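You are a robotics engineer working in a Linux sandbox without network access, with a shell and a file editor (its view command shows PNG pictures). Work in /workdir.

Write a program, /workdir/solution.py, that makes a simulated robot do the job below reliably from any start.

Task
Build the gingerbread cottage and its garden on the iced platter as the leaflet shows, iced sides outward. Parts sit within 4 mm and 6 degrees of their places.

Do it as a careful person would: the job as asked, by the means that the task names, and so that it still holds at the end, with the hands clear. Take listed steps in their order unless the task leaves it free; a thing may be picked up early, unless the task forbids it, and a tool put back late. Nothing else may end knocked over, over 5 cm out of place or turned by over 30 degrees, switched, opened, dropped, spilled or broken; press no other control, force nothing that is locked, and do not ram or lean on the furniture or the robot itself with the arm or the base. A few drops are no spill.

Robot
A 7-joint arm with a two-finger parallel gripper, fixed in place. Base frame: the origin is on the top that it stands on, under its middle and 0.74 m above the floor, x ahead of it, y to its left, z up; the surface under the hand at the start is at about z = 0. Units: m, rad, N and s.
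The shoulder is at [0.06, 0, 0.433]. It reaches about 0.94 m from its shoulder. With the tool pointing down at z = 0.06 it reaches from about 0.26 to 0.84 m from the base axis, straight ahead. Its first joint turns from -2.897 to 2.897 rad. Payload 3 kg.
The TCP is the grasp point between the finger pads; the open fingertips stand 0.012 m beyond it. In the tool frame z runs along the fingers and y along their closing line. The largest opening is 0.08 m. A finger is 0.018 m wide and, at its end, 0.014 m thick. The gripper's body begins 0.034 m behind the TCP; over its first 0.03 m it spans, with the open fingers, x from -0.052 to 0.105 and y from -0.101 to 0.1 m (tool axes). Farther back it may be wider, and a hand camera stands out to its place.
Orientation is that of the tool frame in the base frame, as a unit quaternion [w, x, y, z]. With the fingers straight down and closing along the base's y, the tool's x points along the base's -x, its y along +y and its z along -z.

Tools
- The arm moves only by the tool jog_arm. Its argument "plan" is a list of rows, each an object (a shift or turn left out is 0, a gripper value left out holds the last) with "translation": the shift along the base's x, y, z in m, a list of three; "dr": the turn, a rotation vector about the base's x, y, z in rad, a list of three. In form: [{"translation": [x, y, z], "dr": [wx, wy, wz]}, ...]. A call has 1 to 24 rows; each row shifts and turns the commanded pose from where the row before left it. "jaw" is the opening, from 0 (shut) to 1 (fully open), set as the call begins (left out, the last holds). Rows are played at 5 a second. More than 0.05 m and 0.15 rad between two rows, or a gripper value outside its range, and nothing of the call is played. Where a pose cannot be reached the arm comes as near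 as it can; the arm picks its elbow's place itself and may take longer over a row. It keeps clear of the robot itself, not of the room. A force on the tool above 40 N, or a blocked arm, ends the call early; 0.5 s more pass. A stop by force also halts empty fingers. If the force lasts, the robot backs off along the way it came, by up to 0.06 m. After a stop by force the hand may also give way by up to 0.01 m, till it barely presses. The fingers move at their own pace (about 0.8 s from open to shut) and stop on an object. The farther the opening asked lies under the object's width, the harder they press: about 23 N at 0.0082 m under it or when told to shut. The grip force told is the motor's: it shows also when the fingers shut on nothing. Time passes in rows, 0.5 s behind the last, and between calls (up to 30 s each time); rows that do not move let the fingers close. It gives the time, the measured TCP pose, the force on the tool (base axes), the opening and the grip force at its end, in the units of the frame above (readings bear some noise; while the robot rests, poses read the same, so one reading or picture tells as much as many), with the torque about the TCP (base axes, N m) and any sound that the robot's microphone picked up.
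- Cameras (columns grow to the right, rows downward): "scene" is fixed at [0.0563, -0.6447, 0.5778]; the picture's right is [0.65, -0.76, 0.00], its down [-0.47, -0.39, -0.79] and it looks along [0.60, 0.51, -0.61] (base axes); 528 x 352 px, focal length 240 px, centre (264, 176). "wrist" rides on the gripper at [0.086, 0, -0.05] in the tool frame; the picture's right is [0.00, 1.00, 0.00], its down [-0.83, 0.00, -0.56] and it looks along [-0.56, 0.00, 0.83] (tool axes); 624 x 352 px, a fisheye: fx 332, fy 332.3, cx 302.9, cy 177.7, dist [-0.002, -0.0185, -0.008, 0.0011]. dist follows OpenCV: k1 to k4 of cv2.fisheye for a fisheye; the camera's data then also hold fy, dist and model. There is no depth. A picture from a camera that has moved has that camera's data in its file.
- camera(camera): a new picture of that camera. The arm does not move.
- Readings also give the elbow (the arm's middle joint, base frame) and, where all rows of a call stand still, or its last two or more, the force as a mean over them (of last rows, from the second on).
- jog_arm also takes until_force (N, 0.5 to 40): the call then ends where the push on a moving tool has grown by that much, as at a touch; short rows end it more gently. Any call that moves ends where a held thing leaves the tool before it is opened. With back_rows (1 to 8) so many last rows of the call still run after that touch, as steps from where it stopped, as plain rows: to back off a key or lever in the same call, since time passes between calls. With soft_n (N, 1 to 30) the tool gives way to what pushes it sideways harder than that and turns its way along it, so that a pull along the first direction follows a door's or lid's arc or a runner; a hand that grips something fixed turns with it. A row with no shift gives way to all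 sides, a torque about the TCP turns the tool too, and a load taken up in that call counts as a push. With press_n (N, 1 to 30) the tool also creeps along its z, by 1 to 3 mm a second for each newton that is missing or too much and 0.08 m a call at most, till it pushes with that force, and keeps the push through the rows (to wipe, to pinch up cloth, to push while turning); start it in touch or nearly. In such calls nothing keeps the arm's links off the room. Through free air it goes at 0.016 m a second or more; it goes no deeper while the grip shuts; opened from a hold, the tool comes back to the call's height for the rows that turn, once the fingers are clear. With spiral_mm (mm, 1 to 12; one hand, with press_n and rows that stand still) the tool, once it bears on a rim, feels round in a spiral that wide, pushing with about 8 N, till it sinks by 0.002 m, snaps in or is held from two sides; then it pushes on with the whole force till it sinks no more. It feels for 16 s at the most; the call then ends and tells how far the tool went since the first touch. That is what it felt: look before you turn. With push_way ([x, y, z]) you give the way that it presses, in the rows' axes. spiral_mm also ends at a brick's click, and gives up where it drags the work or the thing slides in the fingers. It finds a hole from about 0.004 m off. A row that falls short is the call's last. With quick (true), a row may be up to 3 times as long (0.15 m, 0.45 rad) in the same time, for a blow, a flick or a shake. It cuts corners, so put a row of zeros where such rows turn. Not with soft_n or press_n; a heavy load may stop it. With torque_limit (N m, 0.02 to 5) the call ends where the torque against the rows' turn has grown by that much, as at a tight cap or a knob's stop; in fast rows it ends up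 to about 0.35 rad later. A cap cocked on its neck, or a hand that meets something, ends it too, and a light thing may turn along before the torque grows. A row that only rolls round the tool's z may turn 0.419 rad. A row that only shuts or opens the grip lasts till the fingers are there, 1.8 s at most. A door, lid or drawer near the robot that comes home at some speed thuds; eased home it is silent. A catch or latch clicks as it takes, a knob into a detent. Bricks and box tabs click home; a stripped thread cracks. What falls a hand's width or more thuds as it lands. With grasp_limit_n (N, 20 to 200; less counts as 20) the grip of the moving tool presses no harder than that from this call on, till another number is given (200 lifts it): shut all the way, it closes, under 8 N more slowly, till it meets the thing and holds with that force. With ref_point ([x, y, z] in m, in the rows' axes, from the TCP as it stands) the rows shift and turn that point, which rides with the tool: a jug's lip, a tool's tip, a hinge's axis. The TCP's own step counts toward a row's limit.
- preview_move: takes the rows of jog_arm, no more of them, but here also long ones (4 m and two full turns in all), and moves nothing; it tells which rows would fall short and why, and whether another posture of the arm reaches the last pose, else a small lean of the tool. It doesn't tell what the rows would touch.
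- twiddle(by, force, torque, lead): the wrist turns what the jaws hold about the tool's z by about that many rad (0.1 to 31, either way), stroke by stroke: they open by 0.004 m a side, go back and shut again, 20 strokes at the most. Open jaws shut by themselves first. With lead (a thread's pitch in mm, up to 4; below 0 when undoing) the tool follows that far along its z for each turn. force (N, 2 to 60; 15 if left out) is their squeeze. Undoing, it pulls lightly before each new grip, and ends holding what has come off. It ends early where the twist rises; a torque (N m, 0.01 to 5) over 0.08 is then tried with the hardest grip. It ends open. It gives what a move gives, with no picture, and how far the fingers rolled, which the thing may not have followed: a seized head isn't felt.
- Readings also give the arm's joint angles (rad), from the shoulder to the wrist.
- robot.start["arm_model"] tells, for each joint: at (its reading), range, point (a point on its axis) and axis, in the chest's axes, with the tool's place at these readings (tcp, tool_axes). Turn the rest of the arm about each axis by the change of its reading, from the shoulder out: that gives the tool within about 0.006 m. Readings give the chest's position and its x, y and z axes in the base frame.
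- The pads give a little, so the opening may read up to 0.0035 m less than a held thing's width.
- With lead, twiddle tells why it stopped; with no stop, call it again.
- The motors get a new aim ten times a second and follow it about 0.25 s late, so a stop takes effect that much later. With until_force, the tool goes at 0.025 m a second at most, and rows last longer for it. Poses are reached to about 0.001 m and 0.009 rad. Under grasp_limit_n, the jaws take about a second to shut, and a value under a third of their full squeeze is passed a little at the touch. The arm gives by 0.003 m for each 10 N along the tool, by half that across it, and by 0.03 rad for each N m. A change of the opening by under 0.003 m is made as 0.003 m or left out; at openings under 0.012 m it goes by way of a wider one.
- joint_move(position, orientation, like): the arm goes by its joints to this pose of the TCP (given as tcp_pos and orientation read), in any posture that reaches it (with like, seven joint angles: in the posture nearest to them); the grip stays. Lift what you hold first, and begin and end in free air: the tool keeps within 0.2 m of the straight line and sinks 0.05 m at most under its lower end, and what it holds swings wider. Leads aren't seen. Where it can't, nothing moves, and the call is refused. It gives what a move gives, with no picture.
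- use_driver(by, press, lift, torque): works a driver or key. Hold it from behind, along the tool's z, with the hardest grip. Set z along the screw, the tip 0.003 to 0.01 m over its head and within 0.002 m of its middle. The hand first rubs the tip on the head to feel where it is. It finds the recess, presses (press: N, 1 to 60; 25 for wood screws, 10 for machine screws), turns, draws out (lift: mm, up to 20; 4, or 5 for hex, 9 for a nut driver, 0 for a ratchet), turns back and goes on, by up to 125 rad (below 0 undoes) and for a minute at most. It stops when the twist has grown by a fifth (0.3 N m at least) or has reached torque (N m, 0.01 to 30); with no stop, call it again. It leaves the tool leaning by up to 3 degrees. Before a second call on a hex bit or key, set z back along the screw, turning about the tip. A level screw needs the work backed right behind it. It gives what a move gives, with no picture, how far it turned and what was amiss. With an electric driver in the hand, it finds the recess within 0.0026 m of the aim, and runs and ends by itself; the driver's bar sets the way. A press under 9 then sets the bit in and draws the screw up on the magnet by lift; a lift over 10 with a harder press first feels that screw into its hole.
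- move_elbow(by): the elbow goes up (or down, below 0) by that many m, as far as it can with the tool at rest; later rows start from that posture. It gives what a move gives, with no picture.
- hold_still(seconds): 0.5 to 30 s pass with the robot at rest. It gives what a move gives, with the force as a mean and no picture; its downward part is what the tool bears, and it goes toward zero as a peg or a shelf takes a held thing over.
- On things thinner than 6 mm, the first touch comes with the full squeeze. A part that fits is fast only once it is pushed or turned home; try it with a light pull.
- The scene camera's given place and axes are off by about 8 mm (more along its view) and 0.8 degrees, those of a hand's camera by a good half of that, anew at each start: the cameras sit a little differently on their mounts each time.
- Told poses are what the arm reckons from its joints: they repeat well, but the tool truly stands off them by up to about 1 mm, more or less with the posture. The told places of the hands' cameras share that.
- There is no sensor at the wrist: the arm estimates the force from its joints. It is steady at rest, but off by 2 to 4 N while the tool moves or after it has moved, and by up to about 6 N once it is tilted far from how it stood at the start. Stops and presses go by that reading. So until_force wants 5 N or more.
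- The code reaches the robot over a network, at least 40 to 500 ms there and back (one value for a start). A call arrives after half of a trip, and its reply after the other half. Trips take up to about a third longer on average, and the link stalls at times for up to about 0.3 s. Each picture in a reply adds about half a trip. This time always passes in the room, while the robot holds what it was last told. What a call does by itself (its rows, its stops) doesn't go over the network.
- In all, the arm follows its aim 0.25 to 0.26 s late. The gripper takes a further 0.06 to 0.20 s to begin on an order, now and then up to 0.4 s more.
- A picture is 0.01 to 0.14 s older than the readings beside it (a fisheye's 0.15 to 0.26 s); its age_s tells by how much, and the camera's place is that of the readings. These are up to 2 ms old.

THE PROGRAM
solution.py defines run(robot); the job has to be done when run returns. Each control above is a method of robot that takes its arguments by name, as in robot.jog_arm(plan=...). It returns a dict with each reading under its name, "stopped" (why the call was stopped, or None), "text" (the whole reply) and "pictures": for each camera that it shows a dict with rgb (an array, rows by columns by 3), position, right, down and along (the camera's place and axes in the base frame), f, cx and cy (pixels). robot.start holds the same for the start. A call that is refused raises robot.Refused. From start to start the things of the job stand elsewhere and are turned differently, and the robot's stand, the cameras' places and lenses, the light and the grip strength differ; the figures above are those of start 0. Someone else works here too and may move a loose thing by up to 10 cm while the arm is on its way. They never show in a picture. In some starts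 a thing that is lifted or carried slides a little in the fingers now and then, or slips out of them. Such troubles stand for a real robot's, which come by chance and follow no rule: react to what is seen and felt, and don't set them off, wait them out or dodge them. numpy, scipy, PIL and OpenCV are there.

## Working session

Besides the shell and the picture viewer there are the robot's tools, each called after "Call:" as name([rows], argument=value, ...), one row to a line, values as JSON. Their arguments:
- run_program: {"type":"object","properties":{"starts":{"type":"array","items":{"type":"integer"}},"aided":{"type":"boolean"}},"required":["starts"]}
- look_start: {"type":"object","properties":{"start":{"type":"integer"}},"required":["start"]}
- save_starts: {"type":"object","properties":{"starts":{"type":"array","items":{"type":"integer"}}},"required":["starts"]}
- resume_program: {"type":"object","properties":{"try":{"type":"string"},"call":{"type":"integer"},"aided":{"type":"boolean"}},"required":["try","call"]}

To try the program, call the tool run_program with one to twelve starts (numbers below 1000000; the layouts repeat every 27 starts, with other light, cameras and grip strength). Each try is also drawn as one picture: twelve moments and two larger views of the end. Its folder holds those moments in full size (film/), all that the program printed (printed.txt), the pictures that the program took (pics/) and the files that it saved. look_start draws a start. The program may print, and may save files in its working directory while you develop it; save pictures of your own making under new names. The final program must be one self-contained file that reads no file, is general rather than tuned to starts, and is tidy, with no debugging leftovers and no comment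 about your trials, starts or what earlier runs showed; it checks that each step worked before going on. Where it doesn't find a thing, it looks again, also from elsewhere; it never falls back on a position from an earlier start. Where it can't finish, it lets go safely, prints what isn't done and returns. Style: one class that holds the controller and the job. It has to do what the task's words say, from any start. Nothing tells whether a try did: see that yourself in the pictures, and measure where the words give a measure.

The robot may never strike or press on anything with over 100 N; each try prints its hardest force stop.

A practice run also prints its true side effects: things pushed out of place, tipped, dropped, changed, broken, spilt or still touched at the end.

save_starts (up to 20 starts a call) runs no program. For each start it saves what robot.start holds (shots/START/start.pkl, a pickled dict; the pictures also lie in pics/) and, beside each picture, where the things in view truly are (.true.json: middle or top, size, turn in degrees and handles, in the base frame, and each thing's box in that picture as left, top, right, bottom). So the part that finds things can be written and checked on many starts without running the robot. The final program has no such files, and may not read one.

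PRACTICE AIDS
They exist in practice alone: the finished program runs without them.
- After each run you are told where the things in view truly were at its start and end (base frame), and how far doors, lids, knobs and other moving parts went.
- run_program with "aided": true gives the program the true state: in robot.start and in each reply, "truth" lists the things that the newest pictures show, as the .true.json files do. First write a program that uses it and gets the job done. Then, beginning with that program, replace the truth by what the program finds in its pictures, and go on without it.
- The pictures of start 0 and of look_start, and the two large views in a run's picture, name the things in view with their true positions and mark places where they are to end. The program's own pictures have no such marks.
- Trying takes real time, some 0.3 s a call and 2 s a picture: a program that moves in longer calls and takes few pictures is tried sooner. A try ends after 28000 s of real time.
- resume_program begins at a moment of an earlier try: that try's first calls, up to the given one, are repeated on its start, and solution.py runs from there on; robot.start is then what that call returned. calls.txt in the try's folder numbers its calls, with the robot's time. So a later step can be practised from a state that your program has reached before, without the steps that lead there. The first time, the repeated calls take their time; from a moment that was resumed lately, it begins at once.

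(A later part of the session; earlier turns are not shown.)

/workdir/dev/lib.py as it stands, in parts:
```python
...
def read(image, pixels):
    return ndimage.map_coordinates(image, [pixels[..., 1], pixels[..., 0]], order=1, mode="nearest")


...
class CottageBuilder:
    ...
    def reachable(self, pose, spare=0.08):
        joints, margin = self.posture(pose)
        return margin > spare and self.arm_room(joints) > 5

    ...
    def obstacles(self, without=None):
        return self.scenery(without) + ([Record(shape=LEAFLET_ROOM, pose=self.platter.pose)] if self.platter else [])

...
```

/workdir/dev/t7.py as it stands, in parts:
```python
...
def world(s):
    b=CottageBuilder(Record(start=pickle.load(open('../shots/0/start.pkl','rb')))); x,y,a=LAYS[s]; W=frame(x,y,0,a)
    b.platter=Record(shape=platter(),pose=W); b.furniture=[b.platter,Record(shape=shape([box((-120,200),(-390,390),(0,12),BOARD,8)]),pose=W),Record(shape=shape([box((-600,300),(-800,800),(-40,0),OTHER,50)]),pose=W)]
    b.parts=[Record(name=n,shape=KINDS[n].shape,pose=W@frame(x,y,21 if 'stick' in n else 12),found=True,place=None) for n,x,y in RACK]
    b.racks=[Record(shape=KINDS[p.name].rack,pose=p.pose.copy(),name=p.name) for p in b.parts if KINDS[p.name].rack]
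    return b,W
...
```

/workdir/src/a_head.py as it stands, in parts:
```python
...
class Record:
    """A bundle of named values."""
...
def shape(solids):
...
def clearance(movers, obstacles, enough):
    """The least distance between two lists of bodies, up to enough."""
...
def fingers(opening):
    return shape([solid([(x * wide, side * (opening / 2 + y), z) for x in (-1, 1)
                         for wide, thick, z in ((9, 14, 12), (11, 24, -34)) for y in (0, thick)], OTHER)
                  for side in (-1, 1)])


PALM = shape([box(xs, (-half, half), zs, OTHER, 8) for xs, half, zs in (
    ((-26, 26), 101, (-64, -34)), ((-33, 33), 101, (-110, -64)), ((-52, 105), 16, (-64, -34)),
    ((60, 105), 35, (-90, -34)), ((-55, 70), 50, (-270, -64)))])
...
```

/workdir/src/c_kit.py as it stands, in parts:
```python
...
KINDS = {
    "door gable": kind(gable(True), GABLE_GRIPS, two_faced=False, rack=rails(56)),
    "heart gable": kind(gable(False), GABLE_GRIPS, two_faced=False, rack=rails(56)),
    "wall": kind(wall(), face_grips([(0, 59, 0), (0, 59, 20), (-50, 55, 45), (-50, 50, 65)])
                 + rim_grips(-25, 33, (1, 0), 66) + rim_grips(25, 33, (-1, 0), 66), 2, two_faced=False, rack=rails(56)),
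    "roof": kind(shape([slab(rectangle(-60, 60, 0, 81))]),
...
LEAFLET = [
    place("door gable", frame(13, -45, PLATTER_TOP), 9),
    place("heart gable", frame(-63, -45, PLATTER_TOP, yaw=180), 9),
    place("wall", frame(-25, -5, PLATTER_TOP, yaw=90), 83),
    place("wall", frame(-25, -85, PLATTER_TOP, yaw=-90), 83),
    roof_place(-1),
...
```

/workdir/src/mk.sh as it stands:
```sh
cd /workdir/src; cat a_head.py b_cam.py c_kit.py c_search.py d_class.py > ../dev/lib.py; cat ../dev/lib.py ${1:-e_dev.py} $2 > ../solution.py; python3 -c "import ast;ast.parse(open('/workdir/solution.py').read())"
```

```bash
cd /workdir; cat src/d_class.py
```

```text
# ---------------------------------------------------------------- the controller and the job

class Dropped(Exception):
    """The held part has left the fingers."""


class Stuck(Exception):
    """A move or a grip did not work out; the step may be tried again."""


FIXED = np.zeros(6)
LOOSE = np.array([4, 4, 4, 0.07, 0.07, 0.07])
COMFORT = 520.0  # distance from the shoulder's axis at which the hand turns most freely


class CottageBuilder:
    def __init__(self, robot):
        self.robot = robot
        self.rng = np.random.default_rng(0)
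        self.mount = np.eye(4)  # the hand camera's true pose in its told frame
        self.arm_error = np.eye(4)  # takes the told pose of the tool to its true one, hereabouts
        self.platter = self.held = self.board_colour = None
        self.furniture, self.racks, self.parts = [], [], []
        start, model = robot.start, robot.start["arm_model"]
        chest = frame(*np.array(start["chest position"]) * 1000)
        chest[:3, :3] = np.array(start["chest axes"]).T
        self.home_joints, self.limits = np.array(model["at"]), np.array(model["range"])
        self.pivots = carry_points(chest, np.array(model["point"]) * 1000)
        self.axes = unit(np.array(model["axis"]) @ chest[:3, :3].T)
        self.crosses = np.array([np.cross(np.eye(3), axis) for axis in self.axes])
        self.home_tool = frame(*np.array(model["tcp"]) * 1000)
        self.home_tool[:3, :3] = np.array(model["tool_axes"]).T
        self.home_tool = chest @ self.home_tool
        self.note(start)
        self.camera_to_tool = inv(make_view(start["pictures"]["wrist"], self.mount).told) @ self.told

    # ------------------------------------------------------------ the arm's geometry

    def forward(self, joints):
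        """The tool's pose, and a point on and the direction of each joint's axis."""
        angles = (joints - self.home_joints)[:, None, None]
        turns = np.eye(3) + np.sin(angles) * self.crosses + (1 - np.cos(angles)) * self.crosses @ self.crosses
        link, points, axes = np.eye(4), np.empty((7, 3)), np.empty((7, 3))
        for i in range(7):
            points[i], axes[i] = link[:3, :3] @ self.pivots[i] + link[:3, 3], link[:3, :3] @ self.axes[i]
            link[:3, :3] = link[:3, :3] @ turns[i]
            link[:3, 3] = points[i] - link[:3, :3] @ self.pivots[i]
        return link @ self.home_tool, points, axes

    def inverse(self, pose, joints):
        """Joint angles near the given ones for a pose, and how far they keep from their limits (rad)."""
        low, high = self.limits.T
        for count in range(60):
            tool, points, axes = self.forward(joints)
            error = np.r_[(pose[:3, 3] - tool[:3, 3]) / 1000, 0.3 * cv2.Rodrigues(pose[:3, :3] @ tool[:3, :3].T)[0].ravel()]
            jacobian = np.r_[np.cross(axes, tool[:3, 3] - points).T / 1000, 0.3 * axes.T]
            pseudo = jacobian.T @ inv(jacobian @ jacobian.T + 1e-4 * np.eye(6))
            ease = -0.6 * ((2 * joints - low - high) / (high - low)) ** 7 - 0.1 * joints * (np.arange(7) == 2)
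            step = pseudo @ error + (ease - pseudo @ jacobian @ ease) * (count < 50)
            if abs(step).max() < 1e-3:
                break
            joints = np.clip(joints + step * min(1, 0.4 / abs(step).max()), low, high)
        elbow_bend = joints[3] - 0.47
        return joints, min((joints - low).min(), (high - joints).min(), elbow_bend) if norm(error) < 1e-3 else -1

    def posture(self, pose):
        heading = np.arctan2(pose[1, 3], pose[0, 3] - self.pivots[0, 0])
        return max((self.inverse(pose, np.array([heading, 0.3, 0, 2, 0, 0.8, roll])) for roll in (-2.6, -0.8, 1)),
                   key=lambda found: found[1])

    def reachable(self, pose, spare=0.08):
        joints, margin = self.posture(pose)
        return margin > spare and self.arm_room(joints) > 5

    # ------------------------------------------------------------ keeping clear

    def scenery(self, without=None):
        return self.furniture + self.racks + [p for p in self.parts if p.found and p is not self.held and p is not without]

    def obstacles(self, without=None):
        return self.scenery(without) + ([Record(shape=LEAFLET_ROOM, pose=self.platter.pose)] if self.platter else [])

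    def room(self, tool, enough, opening=None, without=None):
        """How far the hand at that pose, with what it holds, is from everything else (up to enough)."""
        movers = [Record(shape=fingers(round(opening or self.opening)), pose=tool), Record(shape=PALM, pose=tool)]
        if self.held:
            movers.append(Record(shape=self.held.shape, pose=tool @ self.held.in_hand))
        return clearance(movers, self.obstacles(without), enough)

    def arm_room(self, joints):
        points = self.forward(joints)[1]
        links = [Record(shape=ARM_LINK, pose=frame(*(points[5] + (points[3] - points[5]) * k))) for k in (0, 0.25, 0.5)]
        return clearance(links, self.obstacles(), 20)

    def route(self, start, goal, spin=0.0):
        """Poses from start to goal, turning by about spin, and no higher than it takes to clear everything."""
        swing = Rotation.from_rotvec(turn_between(start, goal))
        yaw = 2 * np.arctan2(*swing.as_quat()[2:])
        yaw += 2 * np.pi * np.round((spin - yaw) / (2 * np.pi))
        lean = (Rotation.from_rotvec(-yaw * UP) * swing).as_rotvec()
        count = int(max(1, np.ceil(max(norm(goal[:2, 3] - start[:2, 3]) / 15, abs(yaw) / 0.12, norm(lean) / 0.1))))
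        margin = 9 if self.held else 12
        poses = []
        for share in np.linspace(0, 1, count + 1):
            pose = twist(np.r_[0, 0, 0, share * yaw * UP]) @ twist(np.r_[0, 0, 0, share * lean]) @ start
            pose[:3, 3] = np.r_[(start + share * (goal - start))[:2, 3], min(start[2, 3], goal[2, 3])]
            while (room := self.room(pose, margin)) < margin:
                pose[2, 3] += max(3, margin - room)
            poses.append(pose)
        heights = ndimage.maximum_filter1d([pose[2, 3] for pose in poses], 3)
        heights[0], heights[-1] = max(heights[0], start[2, 3]), max(heights[-1], goal[2, 3])
        heights = np.minimum(np.maximum.accumulate(heights), np.maximum.accumulate(heights[::-1])[::-1])
        for pose, height in zip(poses, heights):
            pose[2, 3] = height
        return poses + [goal]

    # ------------------------------------------------------------ moving

    def note(self, reply):
        self.told = frame(*np.array(reply["tcp_pos"]) * 1000)
        self.told[:3, :3] = Rotation.from_quat(np.roll(reply["orientation"], -1)).as_matrix()
        self.joints, self.opening = np.array(reply["joint angles"]), reply["opening"] * 1000

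    @property
    def tool(self):
        return self.arm_error @ self.told

    def act(self, control, **arguments):
        """Runs a control of the robot; tells whether it ran to its end."""
        try:
            reply = control(**arguments)
        except self.robot.Refused as refusal:
            raise Stuck(str(refusal)) from refusal
        self.note(reply)
        if self.held and self.opening < self.held.grip.width - 4.5:
            self.held.pose, self.held.found, self.held = self.tool @ self.held.in_hand, False, None
            raise Dropped()
        return not reply["stopped"]

    def follow(self, poses, step=40, **options):
        """Takes the tool through the poses at up to step mm a row."""
        rows, at = [], self.told
        for pose in poses:
            pose = inv(self.arm_error) @ pose
            move = np.r_[pose[:3, 3] - at[:3, 3], turn_between(at, pose)]
            if abs(move).max() > 1e-6:
                count = int(np.ceil(max(norm(move[:3]) / step, norm(move[3:]) / min(0.14, step / 100))))
                rows += [{"translation": list(move[:3] / count / 1000), "dr": list(move[3:] / count)}] * count
            at = pose
        rows.append({})
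        return all(self.act(self.robot.jog_arm, plan=rows[i:i + 24], **options) for i in range(0, len(rows), 24))

    def settle(self, pose):
        """Goes to a nearby pose and takes up what is left of the way."""
        for _ in range(4):
            self.follow([pose], 10)
            distance, angle = gap(self.tool, pose)
            if distance < 0.3 and angle < 0.2:
                break

    def set_jaws(self, opening):
        if abs(min(opening, 80) - self.opening) > 3:
            self.act(self.robot.jog_arm, plan=[{}], jaw=min(1.0, opening / 80))

    def slide_to(self, goal, spin=0.0):
        self.follow(self.route(self.tool, goal, spin), 20 if self.held else 40)
        distance, angle = gap(self.tool, goal)
        return distance < 5 and angle < 3

    def perch(self, pose, joints, height):
        """A pose well above the given one that the same posture reaches, and its joint angles."""
        pose = shifted(pose, UP * max(0, height - pose[2, 3]))
        outward = pose[:2, 3] - self.pivots[0, :2]
        for radius in np.linspace(max(norm(outward), 330), COMFORT, 12):
            pose[:2, 3] = self.pivots[0, :2] + unit(outward) * radius
            found, margin = self.inverse(pose, joints)
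            if margin > 0.06:
                break
        return pose, found

    def swing_to(self, goal, joints):
        """Goes up, changes the arm's posture by its joints and comes down at the goal."""
        for height in range(230, 480, 40):
            (start, first), (end, last) = self.perch(self.tool, self.joints, height), self.perch(goal, joints, height)
            sweep = [self.forward(angles)[0] for angles in np.linspace(first, last, 13)]
            sinks = min(pose[2, 3] for pose in sweep) < min(start[2, 3], end[2, 3]) - 20
            for pose, point in zip(sweep, np.linspace(start[:3, 3], end[:3, 3], 13)) if sinks else ():
                pose[2, 3] = max(pose[2, 3], point[2])
            if min(self.room(pose, 35) for pose in sweep) >= 35:
                break
        if gap(self.tool, start)[0] > 5:
            self.slide_to(start)
        for i in (3, 6, 9, 12) if sinks else (12,):
            angles = self.inverse(sweep[i], first + (last - first) * i / 12)[0]
            pose = self.forward(angles)[0]
            self.act(self.robot.joint_move, position=list(pose[:3, 3] / 1000), like=list(angles),
                     orientation=list(np.roll(Rotation.from_matrix(pose[:3, :3]).as_quat(), 1)))
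        return self.slide_to(goal)

    def travel(self, goal):
        """Takes the hand to a pose in free air."""
        joints, margin = self.posture(goal)
        near, near_margin = self.inverse(goal, self.joints)
        if near_margin > min(0.25, margin - 0.05):
            joints = near
        change = joints - self.joints
        if (self.held or abs(change).max() < 0.8) and self.slide_to(goal, change[0] + change[2] - change[6]):
            return
        if not self.swing_to(goal, joints):
            raise Stuck("the hand did not get to where it should")

    # ------------------------------------------------------------ looking

    def look(self):
        view = make_view(self.robot.camera(camera="wrist")["pictures"]["wrist"], self.mount)
        view.fingers, view.to_tool = fingers(round(self.opening)), inv(view.pose) @ self.told
        return view if self.board_colour is None else classify(view, self.board_colour)

    def look_from(self, eye, target):
        """A picture of target from eye, or from as near to it as the arm gets."""
        outward = eye[:2] - self.pivots[0, :2]
        for pull in np.linspace(0, 1, 9):
            at = eye + np.r_[unit(outward) * (COMFORT - norm(outward)), 60] * pull
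            along, options = unit(target - at), []
            for heading in np.radians([0, 90, 180, 270]):
                right = unit(np.cross(self.platter.pose[:3, :2] @ [np.cos(heading), np.sin(heading)], along))
                camera = frame(*at)
                camera[:3, :3] = np.array([right, np.cross(along, right), along]).T
                tool = camera @ self.camera_to_tool
                if tool[2, 2] < -0.72 and self.room(tool, 25) >= 25 and self.reachable(tool, 0.2):
                    options.append((gap(self.tool, tool)[1], tool))
            if options:
                self.travel(min(options, key=lambda option: option[0])[1])
                break
        return self.look()

    def on_platter(self, *point):
        return carry_points(self.platter.pose, point)

    def find_platter(self):
        """Looks down from several places till the platter's beads show."""
        self.follow([shifted(self.tool, UP * max(0, 400 - self.tool[2, 3]))], jaw=0.3)
        for radius, heading in product((500, 380, 620), (10, 45, -25, 80, -60)):
            self.travel(frame(yaw=heading) @ frame(radius, 0, 420, pitch=205))
            view = self.look()
            score, pose = spot_platter(view)
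            if score > 0.35:
                colour = board_colour_in(view, pose)
                found = Record(shape=platter(), pose=pose)
                fit([classify(view, colour)], [(found, [8, 8, 8, 0.01, 0.01, 0.03])], [], (8, 5, 3, 2), (0, 0))
                if found.share > 0.4 and found.matched > 150:
                    self.platter, self.board_colour = found, colour
                    return
        raise Stuck("the iced platter was not found")

    def calibrate(self):
        """Finds how the camera sits on the hand, and the platter's exact pose, from views all round it."""
        rough = self.platter.pose
        rough = frame(*rough[:2, 3], 0, np.degrees(np.arctan2(rough[1, 0], rough[0, 0])))
        self.furniture = [self.platter, Record(shape=shape([box((-120, 200), (-390, 390), (0, BOARD_TOP), BOARD, 8)]), pose=rough),
                          Record(shape=shape([box((-600, 300), (-800, 800), (-40, 0), OTHER, 50)]), pose=rough)]
        beads, sightings, views = BEADS[::7], [], []
        for heading, lean, distance in ((0, 15, 270), (-90, 40, 220), (90, 40, 220), (180, 15, 220), (180, 45, 230)):
            camera = rough @ frame(10, 0, PLATTER_TOP, heading) @ frame(pitch=-lean) @ frame(z=distance, yaw=90, roll=180)
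            if not self.reachable(camera @ self.camera_to_tool):
                continue
            self.travel(camera @ self.camera_to_tool)
            view, seen = self.look(), Record(shape=self.platter.shape, pose=rough)
            fit([view], [(seen, [8, 8, 8, 0.02, 0.02, 0.02])], [], (20, 14, 10, 6, 4, 3, 2, 2), (0, 0))
            if seen.share > 0.55:
                views.append(view)
                sightings.append(carry_points(inv(view.told) @ seen.pose, beads))
        if len(views) < 3:
            raise Stuck("the platter was not seen well enough")

        def misfit(x):
            where = carry_points(rough @ twist(x[6:]), beads)
            return np.concatenate([(carry_points(view.told @ twist(x[:6]), seen) - where).ravel() / 2.5
                                   for view, seen in zip(views, sightings)]
                                  + [x / [5, 5, 5, 0.01, 0.01, 0.01, 50, 50, 0.5, 0.002, 0.002, 1]])

        x = least_squares(misfit, np.zeros(12), x_scale=np.repeat([1, 0.005, 1, 0.005], 3)).x
        self.mount = twist(x[:6])
        for body in self.furniture:
            body.pose = rough @ twist(x[6:])
        for view in views:
            view.pose, view.to_tool = view.told @ self.mount, inv(self.mount) @ view.to_tool
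        self.board_colour = board_colour_in(views[0], self.platter.pose)
        return [classify(view, self.board_colour) for view in views]

    def views_round(self, x, y, turn=0):
        """Pictures of a spot (in the platter's frame) from above and from four sides."""
        target = self.on_platter(x, y, 30)
        eyes = [frame(x, y, 0, turn) @ [dx, dy, z, 1] for dx, dy, z in
                ((-150, -60, 310), (-40, 130, 300), (0, 0, 340), (50, -130, 300), (160, 50, 280))]
        return [self.look_from(self.on_platter(*eye[:3]), target) for eye in eyes]

    def recognise(self, views, upright):
        """Gives the parts that are not yet found the poses in which the views show them."""
        corner, size = self.platter.pose @ frame(-200, -480, 2), (440, 960, 180)
        hull = carve(views, self.scenery(), corner, size)
        for body in self.scenery():
            if body in self.parts:
                erase(hull, body, 3)
        guesses, fresh = {}, []
        while missing := {part.name: part for part in self.parts if not part.found}:
            grids = {colour: ndimage.uniform_filter(grid, 2) for colour, grid in hull.grids.items()}
            guesses = {name: guesses.get(name) or seek(name, hull, grids, upright, self.rng) for name in missing}
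            name = max(guesses, key=lambda n: guesses[n][0])
            if guesses[name][0] < 0.3:
                break
            part = missing[name]
            part.pose, part.found = guesses[name][1], True
            fresh.append(part)
            erase(hull, part, 9)
            guesses = {n: (score, pose) for n, (score, pose) in guesses.items() if pose is not None
                       and norm(carry_points(pose, KINDS[n].shape.centre) - centre_of(part)) > 70}
        for part in fresh:
            fit(views, [(part, LOOSE * (1, 1, 1, not upright, not upright, 1))], self.scenery(part), drift=(0.3, 0.0005))
        for part in fresh:
            if not KINDS[part.name].two_faced and iced_side(part, views, self.scenery()) < 0:
                part.pose = part.pose @ frame(yaw=180)
        return fresh

    def survey(self, views):
        """Finds every part of the kit on the board."""
        self.parts = [Record(name=name, shape=sort.shape, pose=None, found=False, place=None, number=k)
                      for name, sort in KINDS.items() for k in range(sort.count)]
        for turn in (0, 90):
            views = views + self.views_round(40, 280, turn) + self.views_round(40, -280, turn)
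            for part in self.recognise(views, True):
                if KINDS[part.name].rack:
                    self.racks.append(Record(shape=KINDS[part.name].rack, pose=part.pose.copy(), name=part.name))
            self.recognise(views, False) if not all(part.found for part in self.parts) else None
            if all(part.found for part in self.parts):
                break

    def find_again(self, part):
        """Searches for a part round where it was last, and then all over the board."""
        self.set_jaws(25)
        last = (0, 0) if part.pose is None else carry_points(inv(self.platter.pose), centre_of(part))[:2]
        views = []
        for (x, y), turn in [(last, 0), (last, 90), ((40, 0), 0), ((40, 280), 0), ((40, -280), 0)]:
            views += self.views_round(x, y, turn)
            self.recognise(views, False)
            if part.found:
                return
        raise Stuck(f"the {part.name} was not found")

    def register(self, views, part=None):
        """Learns the arm's error hereabouts from the platter and what stands on it; with part, measures that too."""
        anchors = [self.platter] + [p for p in self.parts if p.place and p is not part]
        others = [body for body in self.scenery(part) if not any(body is anchor for anchor in anchors)]
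        if self.held:
            others.append(Record(shape=self.held.shape, pose=self.told @ self.held.in_hand))
        fit(views, [(body, FIXED) for body in anchors] + ([(part, LOOSE)] if part else []), others,
            (12, 8, 5, 3, 2, 2) if part else (6, 4, 3, 2))
        self.arm_error = views[-1].pose @ inv(views[-1].told @ self.mount)

    def measure(self, part, hold):
        """Measures a part's pose from both sides of where the hand takes it."""
        views = []
        for side in sorted((-55, 55), key=lambda y: gap(self.tool, part.pose @ hold.pose @ frame(y=y))[0]):
            for back, rise in ((55, 0), (55, 30), (80, 40), (60, 80), (100, 80)):
                pose = shifted(part.pose @ hold.pose @ frame(y=side, z=-back), UP * rise)
                if self.room(pose, 12) >= 12 and self.reachable(pose):
                    self.travel(pose)
                    views.append(self.look())
                    break
            else:
                views.append(self.look_from(centre_of(part) + 200 * UP + side * (part.pose @ hold.pose)[:3, 1], centre_of(part)))
        before = part.pose
        self.register(views, part)
        if part.share < 0.45:
            part.pose, part.found = before, False
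            raise Stuck(f"the {part.name} is not where it was")

    # ------------------------------------------------------------ picking and placing

    def can_hold(self, part, pose, hold, opening):
        """Whether the hand, that far open, gets to and away from the part at that pose."""
        tool = pose @ hold.pose
        return (tool[2, 2] < -0.3 and self.room(tool, 1, opening, part) > -0.5
                and all(self.room(tool @ frame(z=-back), 2, opening, part) > 0.5 for back in (15, 35))
                and self.reachable(tool) and self.reachable(tool @ frame(z=-35), 0.03))

    def plan(self, part, target):
        """A grip and the place and pose to take the part to: its own place, or a rack for a better grip."""
        sort = KINDS[part.name]
        holds = [hold for hold in sort.grips if self.can_hold(part, part.pose, hold, hold.width + 12)]
        goal = self.platter.pose @ target.pose
        options = [(hold, pose) for hold in holds for pose in [goal, goal @ frame(yaw=180)][:1 + sort.two_faced]]
        options.sort(key=lambda option: round(-(option[1] @ option[0].pose)[2, 2] - (part.pose @ option[0].pose)[2, 2], 1), reverse=True)
        for hold, pose in options:
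            if self.can_hold(part, pose, hold, hold.width + 8):
                return hold, Record(pose=pose, depth=target.depth, way=self.platter.pose[:3, :3] @ target.way, above=target.above)
        raise Stuck(f"no grip takes the {part.name} to its place")

    def pick(self, part, hold):
        tool = part.pose @ hold.pose
        wide = self.room(tool, 2, hold.width + 18, part) > 1
        self.set_jaws(hold.width + (18 if wide else 12))
        self.travel(tool @ frame(z=-35))
        self.follow([tool], 5, until_force=10)
        if gap(self.tool, tool)[0] < 3:
            self.settle(tool)
            self.act(self.robot.jog_arm, plan=[{}] * 3, jaw=0, grasp_limit_n=20)
        if not -4.5 < self.opening - hold.width < 3:
            self.let_go(hold.width + 12)
            raise Stuck(f"the fingers did not close on the {part.name}")
        off = inv(self.tool) @ part.pose @ hold.pose
        part.in_hand = frame(off[0, 3], 0, off[2, 3], pitch=np.degrees(np.arctan2(off[0, 2], off[2, 2]))) @ inv(hold.pose)
        part.grip, part.place, self.held = hold, None, part
        part.first_view = self.look()
        lift = 6
        while lift < 100 and clearance([Record(shape=part.shape, pose=shifted(part.pose, UP * lift))], self.obstacles(), 5) < 5:
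            lift += 2
        self.follow([shifted(self.tool, UP * lift)], 5)

    def let_go(self, opening):
        self.held = None
        self.act(self.robot.jog_arm, plan=[{}] * 2, jaw=min(1.0, opening / 80))
        self.follow([self.tool @ frame(z=-35)], 8)

    def put(self, part, goal):
        """Lowers the held part into the goal and lets go of it; tells whether it went home."""
        landing = goal.pose @ frame(*goal.above)
        self.travel(shifted(landing, goal.way * (goal.depth + 11)) @ inv(part.in_hand))
        for nudge in (0, 0, 1.3, -1.3):
            self.register([self.look()])
            tool = landing @ frame(y=nudge) @ inv(part.in_hand)
            self.settle(shifted(tool, goal.way * (goal.depth + 3)))
            if goal.depth < 20 or self.follow([shifted(tool, goal.way * 10)], 3, until_force=10):
                self.follow([tool], 2, until_force=10)
            if (self.tool - tool)[:3, 3] @ goal.way < 2:
                break
            self.follow([shifted(tool, goal.way * (goal.depth + 11))], 8)
        else:
            return False
        if goal.above.any():
            self.follow([goal.pose @ inv(part.in_hand)], 1, until_force=6)
        part.pose = self.tool @ part.in_hand
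        self.let_go(part.grip.width + 8)
        return True

    def sits(self, part, target):
        goal = self.platter.pose @ target.pose
        errors = [gap(part.pose, pose, part.shape.centre) for pose in [goal, goal @ frame(yaw=180)][:1 + KINDS[part.name].two_faced]]
        return any(distance < 3 and angle < 4 for distance, angle in errors)

    def do_step(self, target):
        """Brings a part to one of the leaflet's places and checks that it sits there."""
        part = min((p for p in self.parts if p.name == target.name and not p.place),
                   key=lambda p: norm(centre_of(p)[:2]) if p.found else np.inf)
        for _ in range(8):
            try:
                if not part.found:
                    self.find_again(part)
                hold, goal = self.plan(part, target)
                self.measure(part, hold)
                self.pick(part, hold)
                if not self.put(part, goal):
                    raise SystemExit("jam")
                self.measure(part, hold)
                if self.sits(part, target):
                    part.place = target
                    return
            except (Dropped, Stuck) as trouble:
                if self.held:
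                    raise
                reason = trouble
        raise Stuck(f"the {target.name} does not sit in its place")

    def build(self):
        try:
            self.find_platter()
            self.survey(self.calibrate())
            for target in LEAFLET:
                self.do_step(target)
        except Stuck as trouble:
            print("Not done:", trouble)
        self.follow([shifted(self.tool, UP * 80)])
```

```bash
cd /workdir; cat dev/e4.py; cat dev/data.py; cat dev/mont.py; ls runs
```

```text
def roofT(sg): return T([-25,-45+sg*60.3,87.3],Rz(rad(90*sg))@Ry(rad(-45)))
Y=lambda p,a=0:T(p,Rz(rad(a)))
def endgrasp(w,lean):
    return T([0,0,w],Ry(rad(-lean))@DOWN)
STICK=T([0,0,8.5],Rz(rad(90))@DOWN)
JOBS=[('door',Y([-5,-285,12]),Y([13,-45,24]),grasp(0,103,0,-1),8,8),
('heart',Y([-85,-285,12]),Y([-63,-45,24],180),grasp(0,103,0,1),8,8),
('wall',Y([0,250,12]),Y([-25,-5,24],90),grasp(0,59,0,-1),8,80),
('wall',Y([80,250,12]),Y([-25,-85,24],-90),grasp(0,59,0,-1),8,80),
('roof',Y([80,-285,12]),roofT(-1),grasp(0,74,0,-1),8,10),
('roof',Y([160,-285,12]),roofT(1),grasp(-59,55,42,1),8,10),
('stick',T([165,0,27]),T([-25,-45,151],Rz(rad(90))),grasp(0,7.5,0,-1),12,8),
('forked',Y([-85,210,12]),Y([-40,100,24]),grasp(-15,75,0,-1),8,8),
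('arched',Y([-85,315,12]),Y([-40,100,24],-90),grasp(-16,72,0,-1),8,88),
('fence',Y([160,210,12]),Y([73,5,24],180),grasp(-22,33,28,1),8,8),
('fence',Y([160,315,12]),Y([73,-95,24]),grasp(-20,27,50,1),8,8),
('yellow',Y([0,360,12]),Y([60,75,24],180),grasp(0,57,15,-1),8,14),
('pink',Y([80,360,12]),Y([40,118,24],180),grasp(0,57,18,-1),8,14)]
def up(M,h,d=(0,0,1)):
    M=M.copy(); M[:3,3]+=np.array(d)*h/1000; return M
def run(robot):
    K=Kin(robot.start); B=Board(robot.start['truth'])
    o=np.round(B.o/0.005)*0.005 if B.yaw==0 else np.array([0.705,-0.135,0])/np.sqrt(2)
    W=T(o*1000,B.R); Wi=np.linalg.inv(W); st={'r':robot.start}; shots=[]; log=[]
    def cur(): return np.array(st['r']['tcp_pos']),q2R(st['r']['orientation'])
    def note(tag,r):
        st['r']=r; log.append((tag,st.get('job'),{k:r[k] for k in('t','tcp_pos','orientation','opening','wrist_force','stopped','truth','text')})); pickle.dump((W,log),open('log.pkl','wb'))
        if r['stopped'] or 'sound' in r['text']: print('!',st.get('job'),r['t'],(r['stopped'] or '')[:50],[l for l in r['text'].split('\n') if 'sound' in l])
        return r
    def line(M,step=30,**kw):
        M=W@M; p,R=cur(); d=M[:3,3]-p; w=Rot.from_matrix(M[:3,:3]@R.T).as_rotvec()
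        n=int(min(22,max(1,np.ceil(np.linalg.norm(d)*1000/step),np.ceil(np.linalg.norm(w)/0.12))))
        r=note('line',robot.jog_arm(plan=[{'translation':list(d/n),'dr':list(w/n)}]*n+[{}],**kw))
        return r,np.round((np.array(r['tcp_pos'])-M[:3,3])*1000,1)
    def jump(M,q):
        M=W@M; p=M[:3,3].copy(); r=np.hypot(p[0]-0.06,p[1])
        if r<0.33: p[:2]=[0.06,0]+(p[:2]-[0.06,0])*0.33/r
        q,e=K.ik(p,M[:3,:3],q,20); q0=np.array(st['r']['joint angles']); p0=cur()[0]
        P=np.array([K.fk(q0+(q-q0)*t)[0] for t in np.linspace(0,1,12)])
        n=1 if P[:,2].min()>min(p[2],p0[2])-0.02 else 3
        for k in range(1,n+1):
            qk=q0+(q-q0)*k/n; pk=p0+(p-p0)*k/n; R=K.fk(qk)[1] if k<n else M[:3,:3]
            note('jump',robot.joint_move(position=list(pk),orientation=R2q(R),like=list(K.ik(pk,R,qk,8)[0])))
    def snap(tag,name,exp):
        r=robot.camera(camera='wrist'); r['job']=st.get('job'); r['read']={k:st['r'][k] for k in('tcp_pos','orientation','joint angles','opening')}; r['W']=W; r['exp']=exp; shots.append((name+' '+tag,r))
        tr=r['truth']; tr=tr if isinstance(tr,list) else tr['things']
        c=[(np.linalg.norm(np.array(t['centre'])-cur()[0]),t) for t in tr if name in t['name']]
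        if 0:
            t=min(c,key=lambda a:a[0])[1]; print('  ',tag,np.round((Wi@np.r_[t['centre'],1])[:3]*1000,1),t.get('yaw',0)-B.yaw,t.get('tilt'),'exp origin',np.round(exp[:3,3]*1000,1))
        pickle.dump(shots,open('shots.pkl','wb'))
    p,R=cur(); line(Wi@T([p[0]*1000,p[1]*1000,370],R)); line(T([40,0,330],B.R.T@DOWN))
    for az,el,d in((0,15,0.27),(90,40,0.2),(180,15,0.2),(180,45,0.22)):
        p,R=look_pose([0.01,0,0.024],d,az,el); M=T(p*1000,R); jump(M,K.solve((W@M)[:3,3],(W@M)[:3,:3])[1]); line(M); snap('view','cal',np.eye(4))
    line(up(M,130))
    for name,src,dst,g,wd,ins in JOBS:
        if name=='roof': dst=up(dst,2.5,dst[:3,2])
        st['job']=name
        A=src@g; D=dst@g; qa=K.solve((W@A)[:3,3],(W@A)[:3,:3])[1]; qd=K.solve((W@D)[:3,3],(W@D)[:3,:3])[1]
        hi=lambda M:up(M,270-M[2,3]*1000)
        jump(hi(A),qa); ap=-A[:3,2]
        line(up(A,40,ap),jaw=min(1,(wd+18)/80)); snap('prepick',name,src)
        r,e=line(A,10); r=note('grip',robot.jog_arm(plan=[{}]*3,jaw=0,grasp_limit_n=20))
        line(up(A,25),6); snap('lifted',name,up(src,25)); line(up(hi(A),35*(name=='heart'),(1,0,0)))
        jump(hi(D),qd); n=dst[:3,0] if name=='roof' else (0,0,1)
        line(up(D,ins+12,n)); snap('preplace',name,up(dst,ins+12,n))
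        r,e=line(up(D,max(0.5,ins-15),n),2,until_force=10)
        if ins>16: r,e=line(up(D,0.5),4,until_force=10)
        if name=='roof': line(up(up(D,0.5,n),-2,dst[:3,2]),1)
        r=note('open',robot.jog_arm(plan=[{}]*3,jaw=min(1,(wd+8)/80)))
        line(up(D,35,-D[:3,2]),8); snap('placed',name,dst); line(hi(up(D,35,-D[:3,2])))
    line(up(Wi@T(cur()[0]*1000,cur()[1]),50)); snap('end','xx',np.eye(4))
import sys,pickle,numpy as np
sys.path.insert(0,'/workdir/src')
from a_head import *
def things(tr): return tr if isinstance(tr,list) else tr['things']
SH={'door':gable(True),'heart':gable(False),'wall':wall(),'roof':shape([slab(rectangle(-60,60,0,81))]),'forked':tree(True),'arched':tree(False),'fence':fence(),'yellow':lollipop(YELLOW),'pink':lollipop(PINK),'stick':candy_stick()}
RACK=[('door',-5,-285),('heart',-85,-285),('wall',0,250),('wall',80,250),('roof',80,-285),('roof',160,-285),('stick',165,0),('forked',-85,210),('arched',-85,315),('fence',160,210),('fence',160,315),('yellow',0,360),('pink',80,360)]
def mm(M): M=M.copy(); M[:3,3]*=1000; return M
exec(open('/workdir/src/b_cam.py').read())
from mont import mont,bright
PL=platter(); BD=shape([box((-120,200),(-390,390),(0,12),BOARD)])
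def kit(W): return [Record(name='platter',shape=PL,pose=W.copy()),Record(name='board',shape=BD,pose=W.copy())]+[Record(name=n,shape=SH[n],pose=W@frame(x,y,21 if n=='stick' else 12)) for n,x,y in RACK]
LAYS={0:(520,235,0),1:(420,335,0),2:(520,185,0),4:(498.5,-95.5,-45),9:(470,285,0),22:(470,235,0)}
for a,bs in{0:(10,14,17,18,24,25),1:(7,),2:(3,8,11,13,15,16,19,20,21,26),4:(5,6,12),22:(23,)}.items():
    for b in bs: LAYS[b]=LAYS[a]
def WOF(s): x,y,a=LAYS[s%27]; return frame(x,y,0,a)
np.set_printoptions(precision=2,suppress=True,linewidth=200)
def tool_of(rd):
    M=frame(*np.array(rd['tcp_pos'])*1000); q=rd['orientation']; M[:3,:3]=Rotation.from_quat([*q[1:],q[0]]).as_matrix(); return M
def mk(r,mount,ref):
    v=make_view(r['pictures']['wrist'],mount); rd=r['read']; v.tool=tool_of(rd); v.fingers=hand_shape(rd.get('opening',0.08)*1000); v.to_tool=inv(v.told@mount)@v.tool
    return classify(v,ref) if ref is not None else v
def board_colour(v,bodies):
    d,o,c=render(v,bodies+[hand_in(v)]); return np.median(v.rgb[::2,::2][ndimage.binary_erosion(c==BOARD,iterations=3)],0)
def overlay(v,bodies,scen=[],k=3,crop=None,reach=3,pad=12):
    im=cv2.resize(bright(v.rgb),None,fx=k,fy=k,interpolation=cv2.INTER_CUBIC); allp=[]
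    for b in bodies:
        s=match_outline(v,b,scen+bodies+[hand_in(v)],reach); allp.append(s.all)
        for p in s.all: cv2.circle(im,tuple(np.round((p+.5)*k-.5).astype(int)),1,(0,0,255),-1)
        for p,o in zip(project(v,s.points),s.offset): cv2.circle(im,tuple(np.round((p+.5)*k-.5).astype(int)),1,(0,255,255) if abs(o)<0.7 else (255,0,255) if o>0 else (255,255,0),-1)
    if crop is None:
        a=np.concatenate(allp); crop=np.r_[np.maximum(a.min(0)-pad,0),a.max(0)+pad].astype(int) if len(a) else (0,0,50,50)
    return im[crop[1]*k:crop[3]*k,crop[0]*k:crop[2]*k][::-1,::-1]
def pack(ims,width=1900,fn='/workdir/v.png'):
    rows=[[]]
    for i in ims:
        if sum(j.shape[1]+4 for j in rows[-1])+i.shape[1]>width and rows[-1]: rows.append([])
        rows[-1].append(i)
    out=[]
    for r in rows:
        h=max(i.shape[0] for i in r); o=np.hstack([np.pad(i,((0,h-i.shape[0]+4),(0,4),(0,0))) for i in r])[:,:width]; out.append(np.pad(o,((0,0),(0,width-o.shape[1]),(0,0))))
    cv2.imwrite(fn,np.vstack(out)[:,:,::-1])
def six(M): return np.r_[M[:3,3],np.degrees(Rotation.from_matrix(M[:3,:3]).as_rotvec())]
from scipy.optimize import least_squares
def calib(S,idx=(0,1,2,3),W=None,verbose=False):
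    W=mm(S[0][1]['W']) if W is None else W; v=mk(S[idx[0]][1],np.eye(4),None); ref=board_colour(v,kit(W))
    V=[mk(S[i][1],np.eye(4),ref) for i in idx]; seen=[]; pts=BEADS[::7]
    for v in V:
        P=Record(shape=PL,pose=W.copy()); fit([v],[(P,np.array([8,8,8,.02,.02,.02]),(0,0,24))],[],(14,10,6,4,3,2,2),(0,0)); seen.append(carry_points(inv(v.told)@P.pose,pts))
    def res(x): return np.concatenate([(carry_points(v.told@twist(x[:6]),p)-carry_points(W@twist(x[6:]),pts)).ravel()/2.5 for v,p in zip(V,seen)]+[x/[5,5,5,.01,.01,.01,50,50,.5,.002,.002,1]])
    r=least_squares(res,np.zeros(12),x_scale=[1,1,1,.005,.005,.005]*2); x=r.x
    if verbose: print(six(twist(x[:6])),six(twist(x[6:])),np.std(r.fun[:-12])*2.5)
    return twist(x[:6]),W@twist(x[6:]),ref

RH={'door':56,'heart':56,'wall':56,'roof':56,'forked':26,'arched':26,'fence':26}
HOLD=shape([turned([(10,0),(10,16)],WOOD)])
def racks(W): return [Record(name='rack',shape=rails(RH[n]) if n in RH else HOLD,pose=W@frame(x,y,12)) for n,x,y in RACK if n!='stick']
def wire(v,bodies,k=3,crop=(0,0,624,352)):
    im=cv2.resize(bright(v.rgb),None,fx=k,fy=k,interpolation=cv2.INTER_CUBIC)
    for b in bodies:
        e=b.shape.edges@b.pose[:3,:3].T; P=e[:,0]+b.pose[:3,3]; s=P-v.pose[:3,3]; m=((e[:,2]*s).sum(1)<0)|((e[:,3]*s).sum(1)<0)
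        for p in project(v,P[m]): cv2.circle(im,tuple(np.round((p+.5)*k-.5).astype(int)),1,(0,0,255),-1)
    return im[crop[1]*k:crop[3]*k,crop[0]*k:crop[2]*k][::-1,::-1]
import pickle,cv2,numpy as np,sys
def bright(im):
    c=im.astype(np.float32); k=np.percentile(c,99.5)
    return (255*np.clip(c/k,0,1)**0.75).astype(np.uint8)
def mont(ims,cols=3,fn='/workdir/v.png',k=1,labels=None):
    ims=[np.ascontiguousarray(cv2.resize(i,None,fx=k,fy=k,interpolation=cv2.INTER_CUBIC)) for i in ims]
    h=max(i.shape[0] for i in ims); w=max(i.shape[1] for i in ims)
    ims=[np.pad(i,((0,h-i.shape[0]),(0,w-i.shape[1]),(0,0))) for i in ims]
    if labels:
        for i,l in zip(ims,labels): cv2.putText(i,str(l),(5,20),0,0.6,(0,255,255),2)
    while len(ims)%cols: ims.append(np.zeros_like(ims[0]))
    cv2.imwrite(fn,np.vstack([np.hstack(ims[i:i+cols]) for i in range(0,len(ims),cols)])[:,:,::-1])
if __name__=='__main__':
    S=pickle.load(open(sys.argv[1],'rb')); idx=eval(sys.argv[2]); 
    cols=int(sys.argv[3]) if len(sys.argv)>3 else 3; k=float(sys.argv[4]) if len(sys.argv)>4 else 1
    mont([bright(list(S[i][1]['pictures'].values())[0]['rgb'][::-1,::-1]) for i in idx],cols,k=k,labels=[f'{i} {S[i][0]}' for i in idx],fn=sys.argv[5] if len(sys.argv)>5 else '/workdir/v.png')
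002_start1
004_start0
005_start4
006_start0
007_start1
007_start2
007_start4
007_start9
008_start2
009_start2
010_start1
010_start10
010_start22
010_start3
010_start5
010_start9
```

View /workdir/start0/pics/000_scene.png

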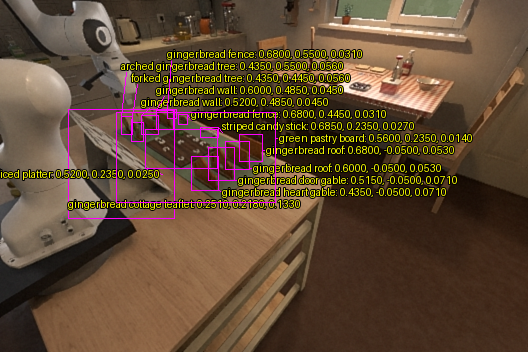

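```bash
cd /workdir/dev; cat > t9.py <<'E'
exec(open('t7.py').read().split("if __name__")[0])
b,W=world(0)
for tg in LEAFLET[:2]:
    p=[p for p in b.parts if p.name==tg.name][0]; p.pose=W@tg.pose; p.place=tg
p=[p for p in b.parts if p.name=='wall'][0]; tg=LEAFLET[2]
for h in KINDS['wall'].grips[:2]:
  for nm,pose in(('src',p.pose),('dst',W@tg.pose)):
    tool=pose@h.pose
    for o in b.obstacles(p):
        for i,s in enumerate(PALM.solids+fingers(16).solids):
            c=clearance([Record(shape=shape([s]),pose=tool)],[o],5)
            if c<5: print(nm,getattr(o,'name','?'),i,round(c,1))
    print(b.reachable(tool))
E
python3 t9.py
```

```text
True
dst door gable 2 -0.7
dst heart gable 2 -0.7
True
True
dst door gable 2 -0.7
dst heart gable 2 -0.7
True
```

```bash
cd /workdir; sed -i 's/((-52, 105), 16, (-64, -34))/((-52, 105), 13, (-64, -34))/' src/a_head.py; sed -i 's/face_grips(\[(0, 59, 0), (0, 59, 20)/face_grips([(0, 60, 0), (0, 60, 20)/' src/c_kit.py; sh src/mk.sh; cd dev; python3 t7.py
```

```text
0 9 door(0,0,1)r0 0.6/0.7 c20 hear(0,0,1)r180 0.4/0.5 c14 wall(0,0,1)r90 0.3/0.7 c2 wall(0,0,1)r90 0.2/0.6 c2 roof(0,0,1)r98 0.9/0.9 c15 roof(-59,42,1)r98 0.7/0.8 c2 cand(0,0,1)r90 0.6/0.6 c2 fork(-16,0,1)r0 0.5/0.5 c20 arch(-16,0,1)r90 0.4/0.9 c2 fenc(-22,28,1)r180 0.5/0.8 c3 fenc(-22,28,1)r0 0.3/1.0 c3 yell(0,0,1)r0 0.2/0.5 c3 pink(0,15,1)r180 0.1/0.9 c8
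1 8 door(0,0,1)r0 0.3/0.6 c20 hear(0,0,1)r180 0.4/0.4 c14 wall(0,0,1)r90 0.4/0.6 c2 wall(0,0,1)r90 0.2/0.5 c2 roof(0,0,1)r98 0.6/0.9 c15 roof(-59,42,1)r98 1.0/1.0 c2 cand(0,0,1)r90 0.5/0.5 c2 fork(-16,0,1)r0 0.6/0.6 c20 arch(-16,0,1)r90 0.5/0.9 c2 fenc(-22,28,1)r180 0.6/0.9 c3 fenc(-22,28,1)r0 0.3/0.8 c3 yell(0,0,1)r0 0.2/0.4 c3 pink(0,15,-1)r180 0.2/0.4 c8
2 9 door(0,0,1)r0 0.6/0.7 c20 hear(0,0,1)r180 0.4/0.4 c14 wall(0,0,1)r90 0.3/0.6 c2 wall(0,0,1)r90 0.3/0.6 c2 roof(0,0,1)r98 0.9/0.8 c15 roof(-59,42,1)r98 0.7/0.9 c2 cand(0,0,1)r90 0.6/0.5 c2 fork(-16,0,1)r0 0.5/0.6 c20 arch(-16,0,1)r90 0.5/0.8 c2 fenc(-22,28,1)r180 0.6/0.9 c3 fenc(-22,28,1)r0 0.4/1.0 c3 yell(0,0,1)r0 0.2/0.6 c3 pink(0,0,-1)r0 0.5/1.0 c3
4 9 door(0,0,1)r0 0.4/0.6 c20 hear(0,0,1)r180 0.2/0.3 c14 wall(0,0,1)r90 0.5/0.5 c2 wall(0,0,1)r90 0.3/0.4 c2 roof(0,0,1)r98 0.6/0.7 c15 roof(-59,42,1)r98 0.9/1.0 c2 cand(0,0,1)r90 0.7/0.3 c2 fork(-16,0,1)r0 0.6/0.5 c20 arch(-16,0,1)r90 0.6/0.7 c2 fenc(-22,28,1)r180 0.7/0.9 c3 fenc(-22,28,1)r0 0.5/0.8 c3 yell(0,0,1)r0 0.4/0.6 c3 pink(0,0,1)r0 0.2/0.5 c3
9 9 door(0,0,1)r0 0.4/0.6 c20 hear(0,0,1)r180 0.3/0.4 c14 wall(0,0,1)r90 0.4/0.6 c2 wall(0,0,1)r90 0.2/0.5 c2 roof(0,0,1)r98 0.7/0.9 c15 roof(-59,42,1)r98 0.9/0.9 c2 cand(0,0,1)r90 0.6/0.5 c2 fork(-16,0,1)r0 0.5/0.5 c20 arch(-16,0,1)r90 0.5/0.9 c2 fenc(-22,28,1)r180 0.6/0.8 c3 fenc(-22,28,1)r0 0.3/0.9 c3 yell(0,0,1)r0 0.2/0.5 c3 pink(0,15,-1)r180 0.4/0.3 c8
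22 9 door(0,0,1)r0 0.4/0.6 c20 hear(0,0,1)r180 0.3/0.4 c14 wall(0,0,1)r90 0.4/0.6 c2 wall(0,0,1)r90 0.2/0.5 c2 roof(0,0,1)r98 0.7/0.8 c15 roof(-59,42,1)r98 0.8/1.0 c2 cand(0,0,1)r90 0.6/0.4 c2 fork(-16,0,1)r0 0.6/0.5 c20 arch(-16,0,1)r90 0.5/0.7 c2 fenc(-22,28,1)r180 0.7/0.9 c3 fenc(-22,28,1)r0 0.5/0.8 c3 yell(0,0,1)r0 0.3/0.6 c3 pink(0,0,1)r0 0.1/0.5 c3
```

Call:
run_program(starts=[0], aided=true)

```text
start 0: the program ran to its end; ended at 477 s after 260 calls; force stops 0; side effects: none; picture: runs/011_start0/film.png
truly, at the start (base frame, m): gingerbread door gable middle [0.515, -0.05, 0.071], turned 90.0 degrees; gingerbread heart gable middle [0.435, -0.05, 0.071], turned 90.0 degrees; gingerbread wall middle [0.52, 0.485, 0.045], turned 90.0 degrees; gingerbread wall middle [0.6, 0.485, 0.045], turned 90.0 degrees; gingerbread roof middle [0.6, -0.05, 0.053], turned 90.0 degrees; gingerbread roof middle [0.68, -0.05, 0.053], turned 90.0 degrees; striped candy stick middle [0.685, 0.235, 0.027], turned 179.0 degrees; forked gingerbread tree middle [0.435, 0.445, 0.056], turned 90.0 degrees; arched gingerbread tree middle [0.435, 0.55, 0.056], turned 90.0 degrees; gingerbread fence middle [0.68, 0.445, 0.031], turned 90.0 degrees; gingerbread fence middle [0.68, 0.55, 0.031], turned 90.0 degrees; yellow flower lollipop middle [0.52, 0.595, 0.046], turned 90.0 degrees; pink flower lollipop middle [0.6, 0.595, 0.046], turned 90.0 degrees; gingerbread cottage leaflet middle [0.251, 0.218, 0.133], turned 85.0 degrees; iced platter middle [0.52, 0.235, 0.025], turned 90.0 degrees; green pastry board middle [0.56, 0.235, 0.014], turned 90.0 degrees
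truly, at the end (base frame, m): gingerbread door gable middle [0.533, 0.189, 0.083], turned 90.0 degrees; gingerbread heart gable middle [0.456, 0.19, 0.083], turned -90.0 degrees; gingerbread wall middle [0.494, 0.229, 0.057], turned -180.0 degrees; gingerbread wall middle [0.494, 0.149, 0.057], turned 0.0 degrees; gingerbread roof middle [0.495, 0.157, 0.115], turned 0.0 degrees; gingerbread roof middle [0.494, 0.222, 0.115], turned 180.0 degrees; striped candy stick middle [0.685, 0.235, 0.027], turned -180.0 degrees; forked gingerbread tree middle [0.435, 0.445, 0.056], turned 90.0 degrees; arched gingerbread tree middle [0.435, 0.55, 0.056], turned 90.0 degrees; gingerbread fence middle [0.68, 0.445, 0.031], turned 90.0 degrees; gingerbread fence middle [0.68, 0.55, 0.031], turned 90.0 degrees; yellow flower lollipop middle [0.52, 0.595, 0.046], turned 90.0 degrees; pink flower lollipop middle [0.6, 0.595, 0.046], turned 90.0 degrees; iced platter middle [0.52, 0.235, 0.025], turned 90.0 degrees; green pastry board middle [0.56, 0.235, 0.014], turned 90.0 degrees; gingerbread cottage leaflet middle [0.251, 0.218, 0.133], turned 85.0 degrees
Not done: the candy stick does not sit in its place
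```

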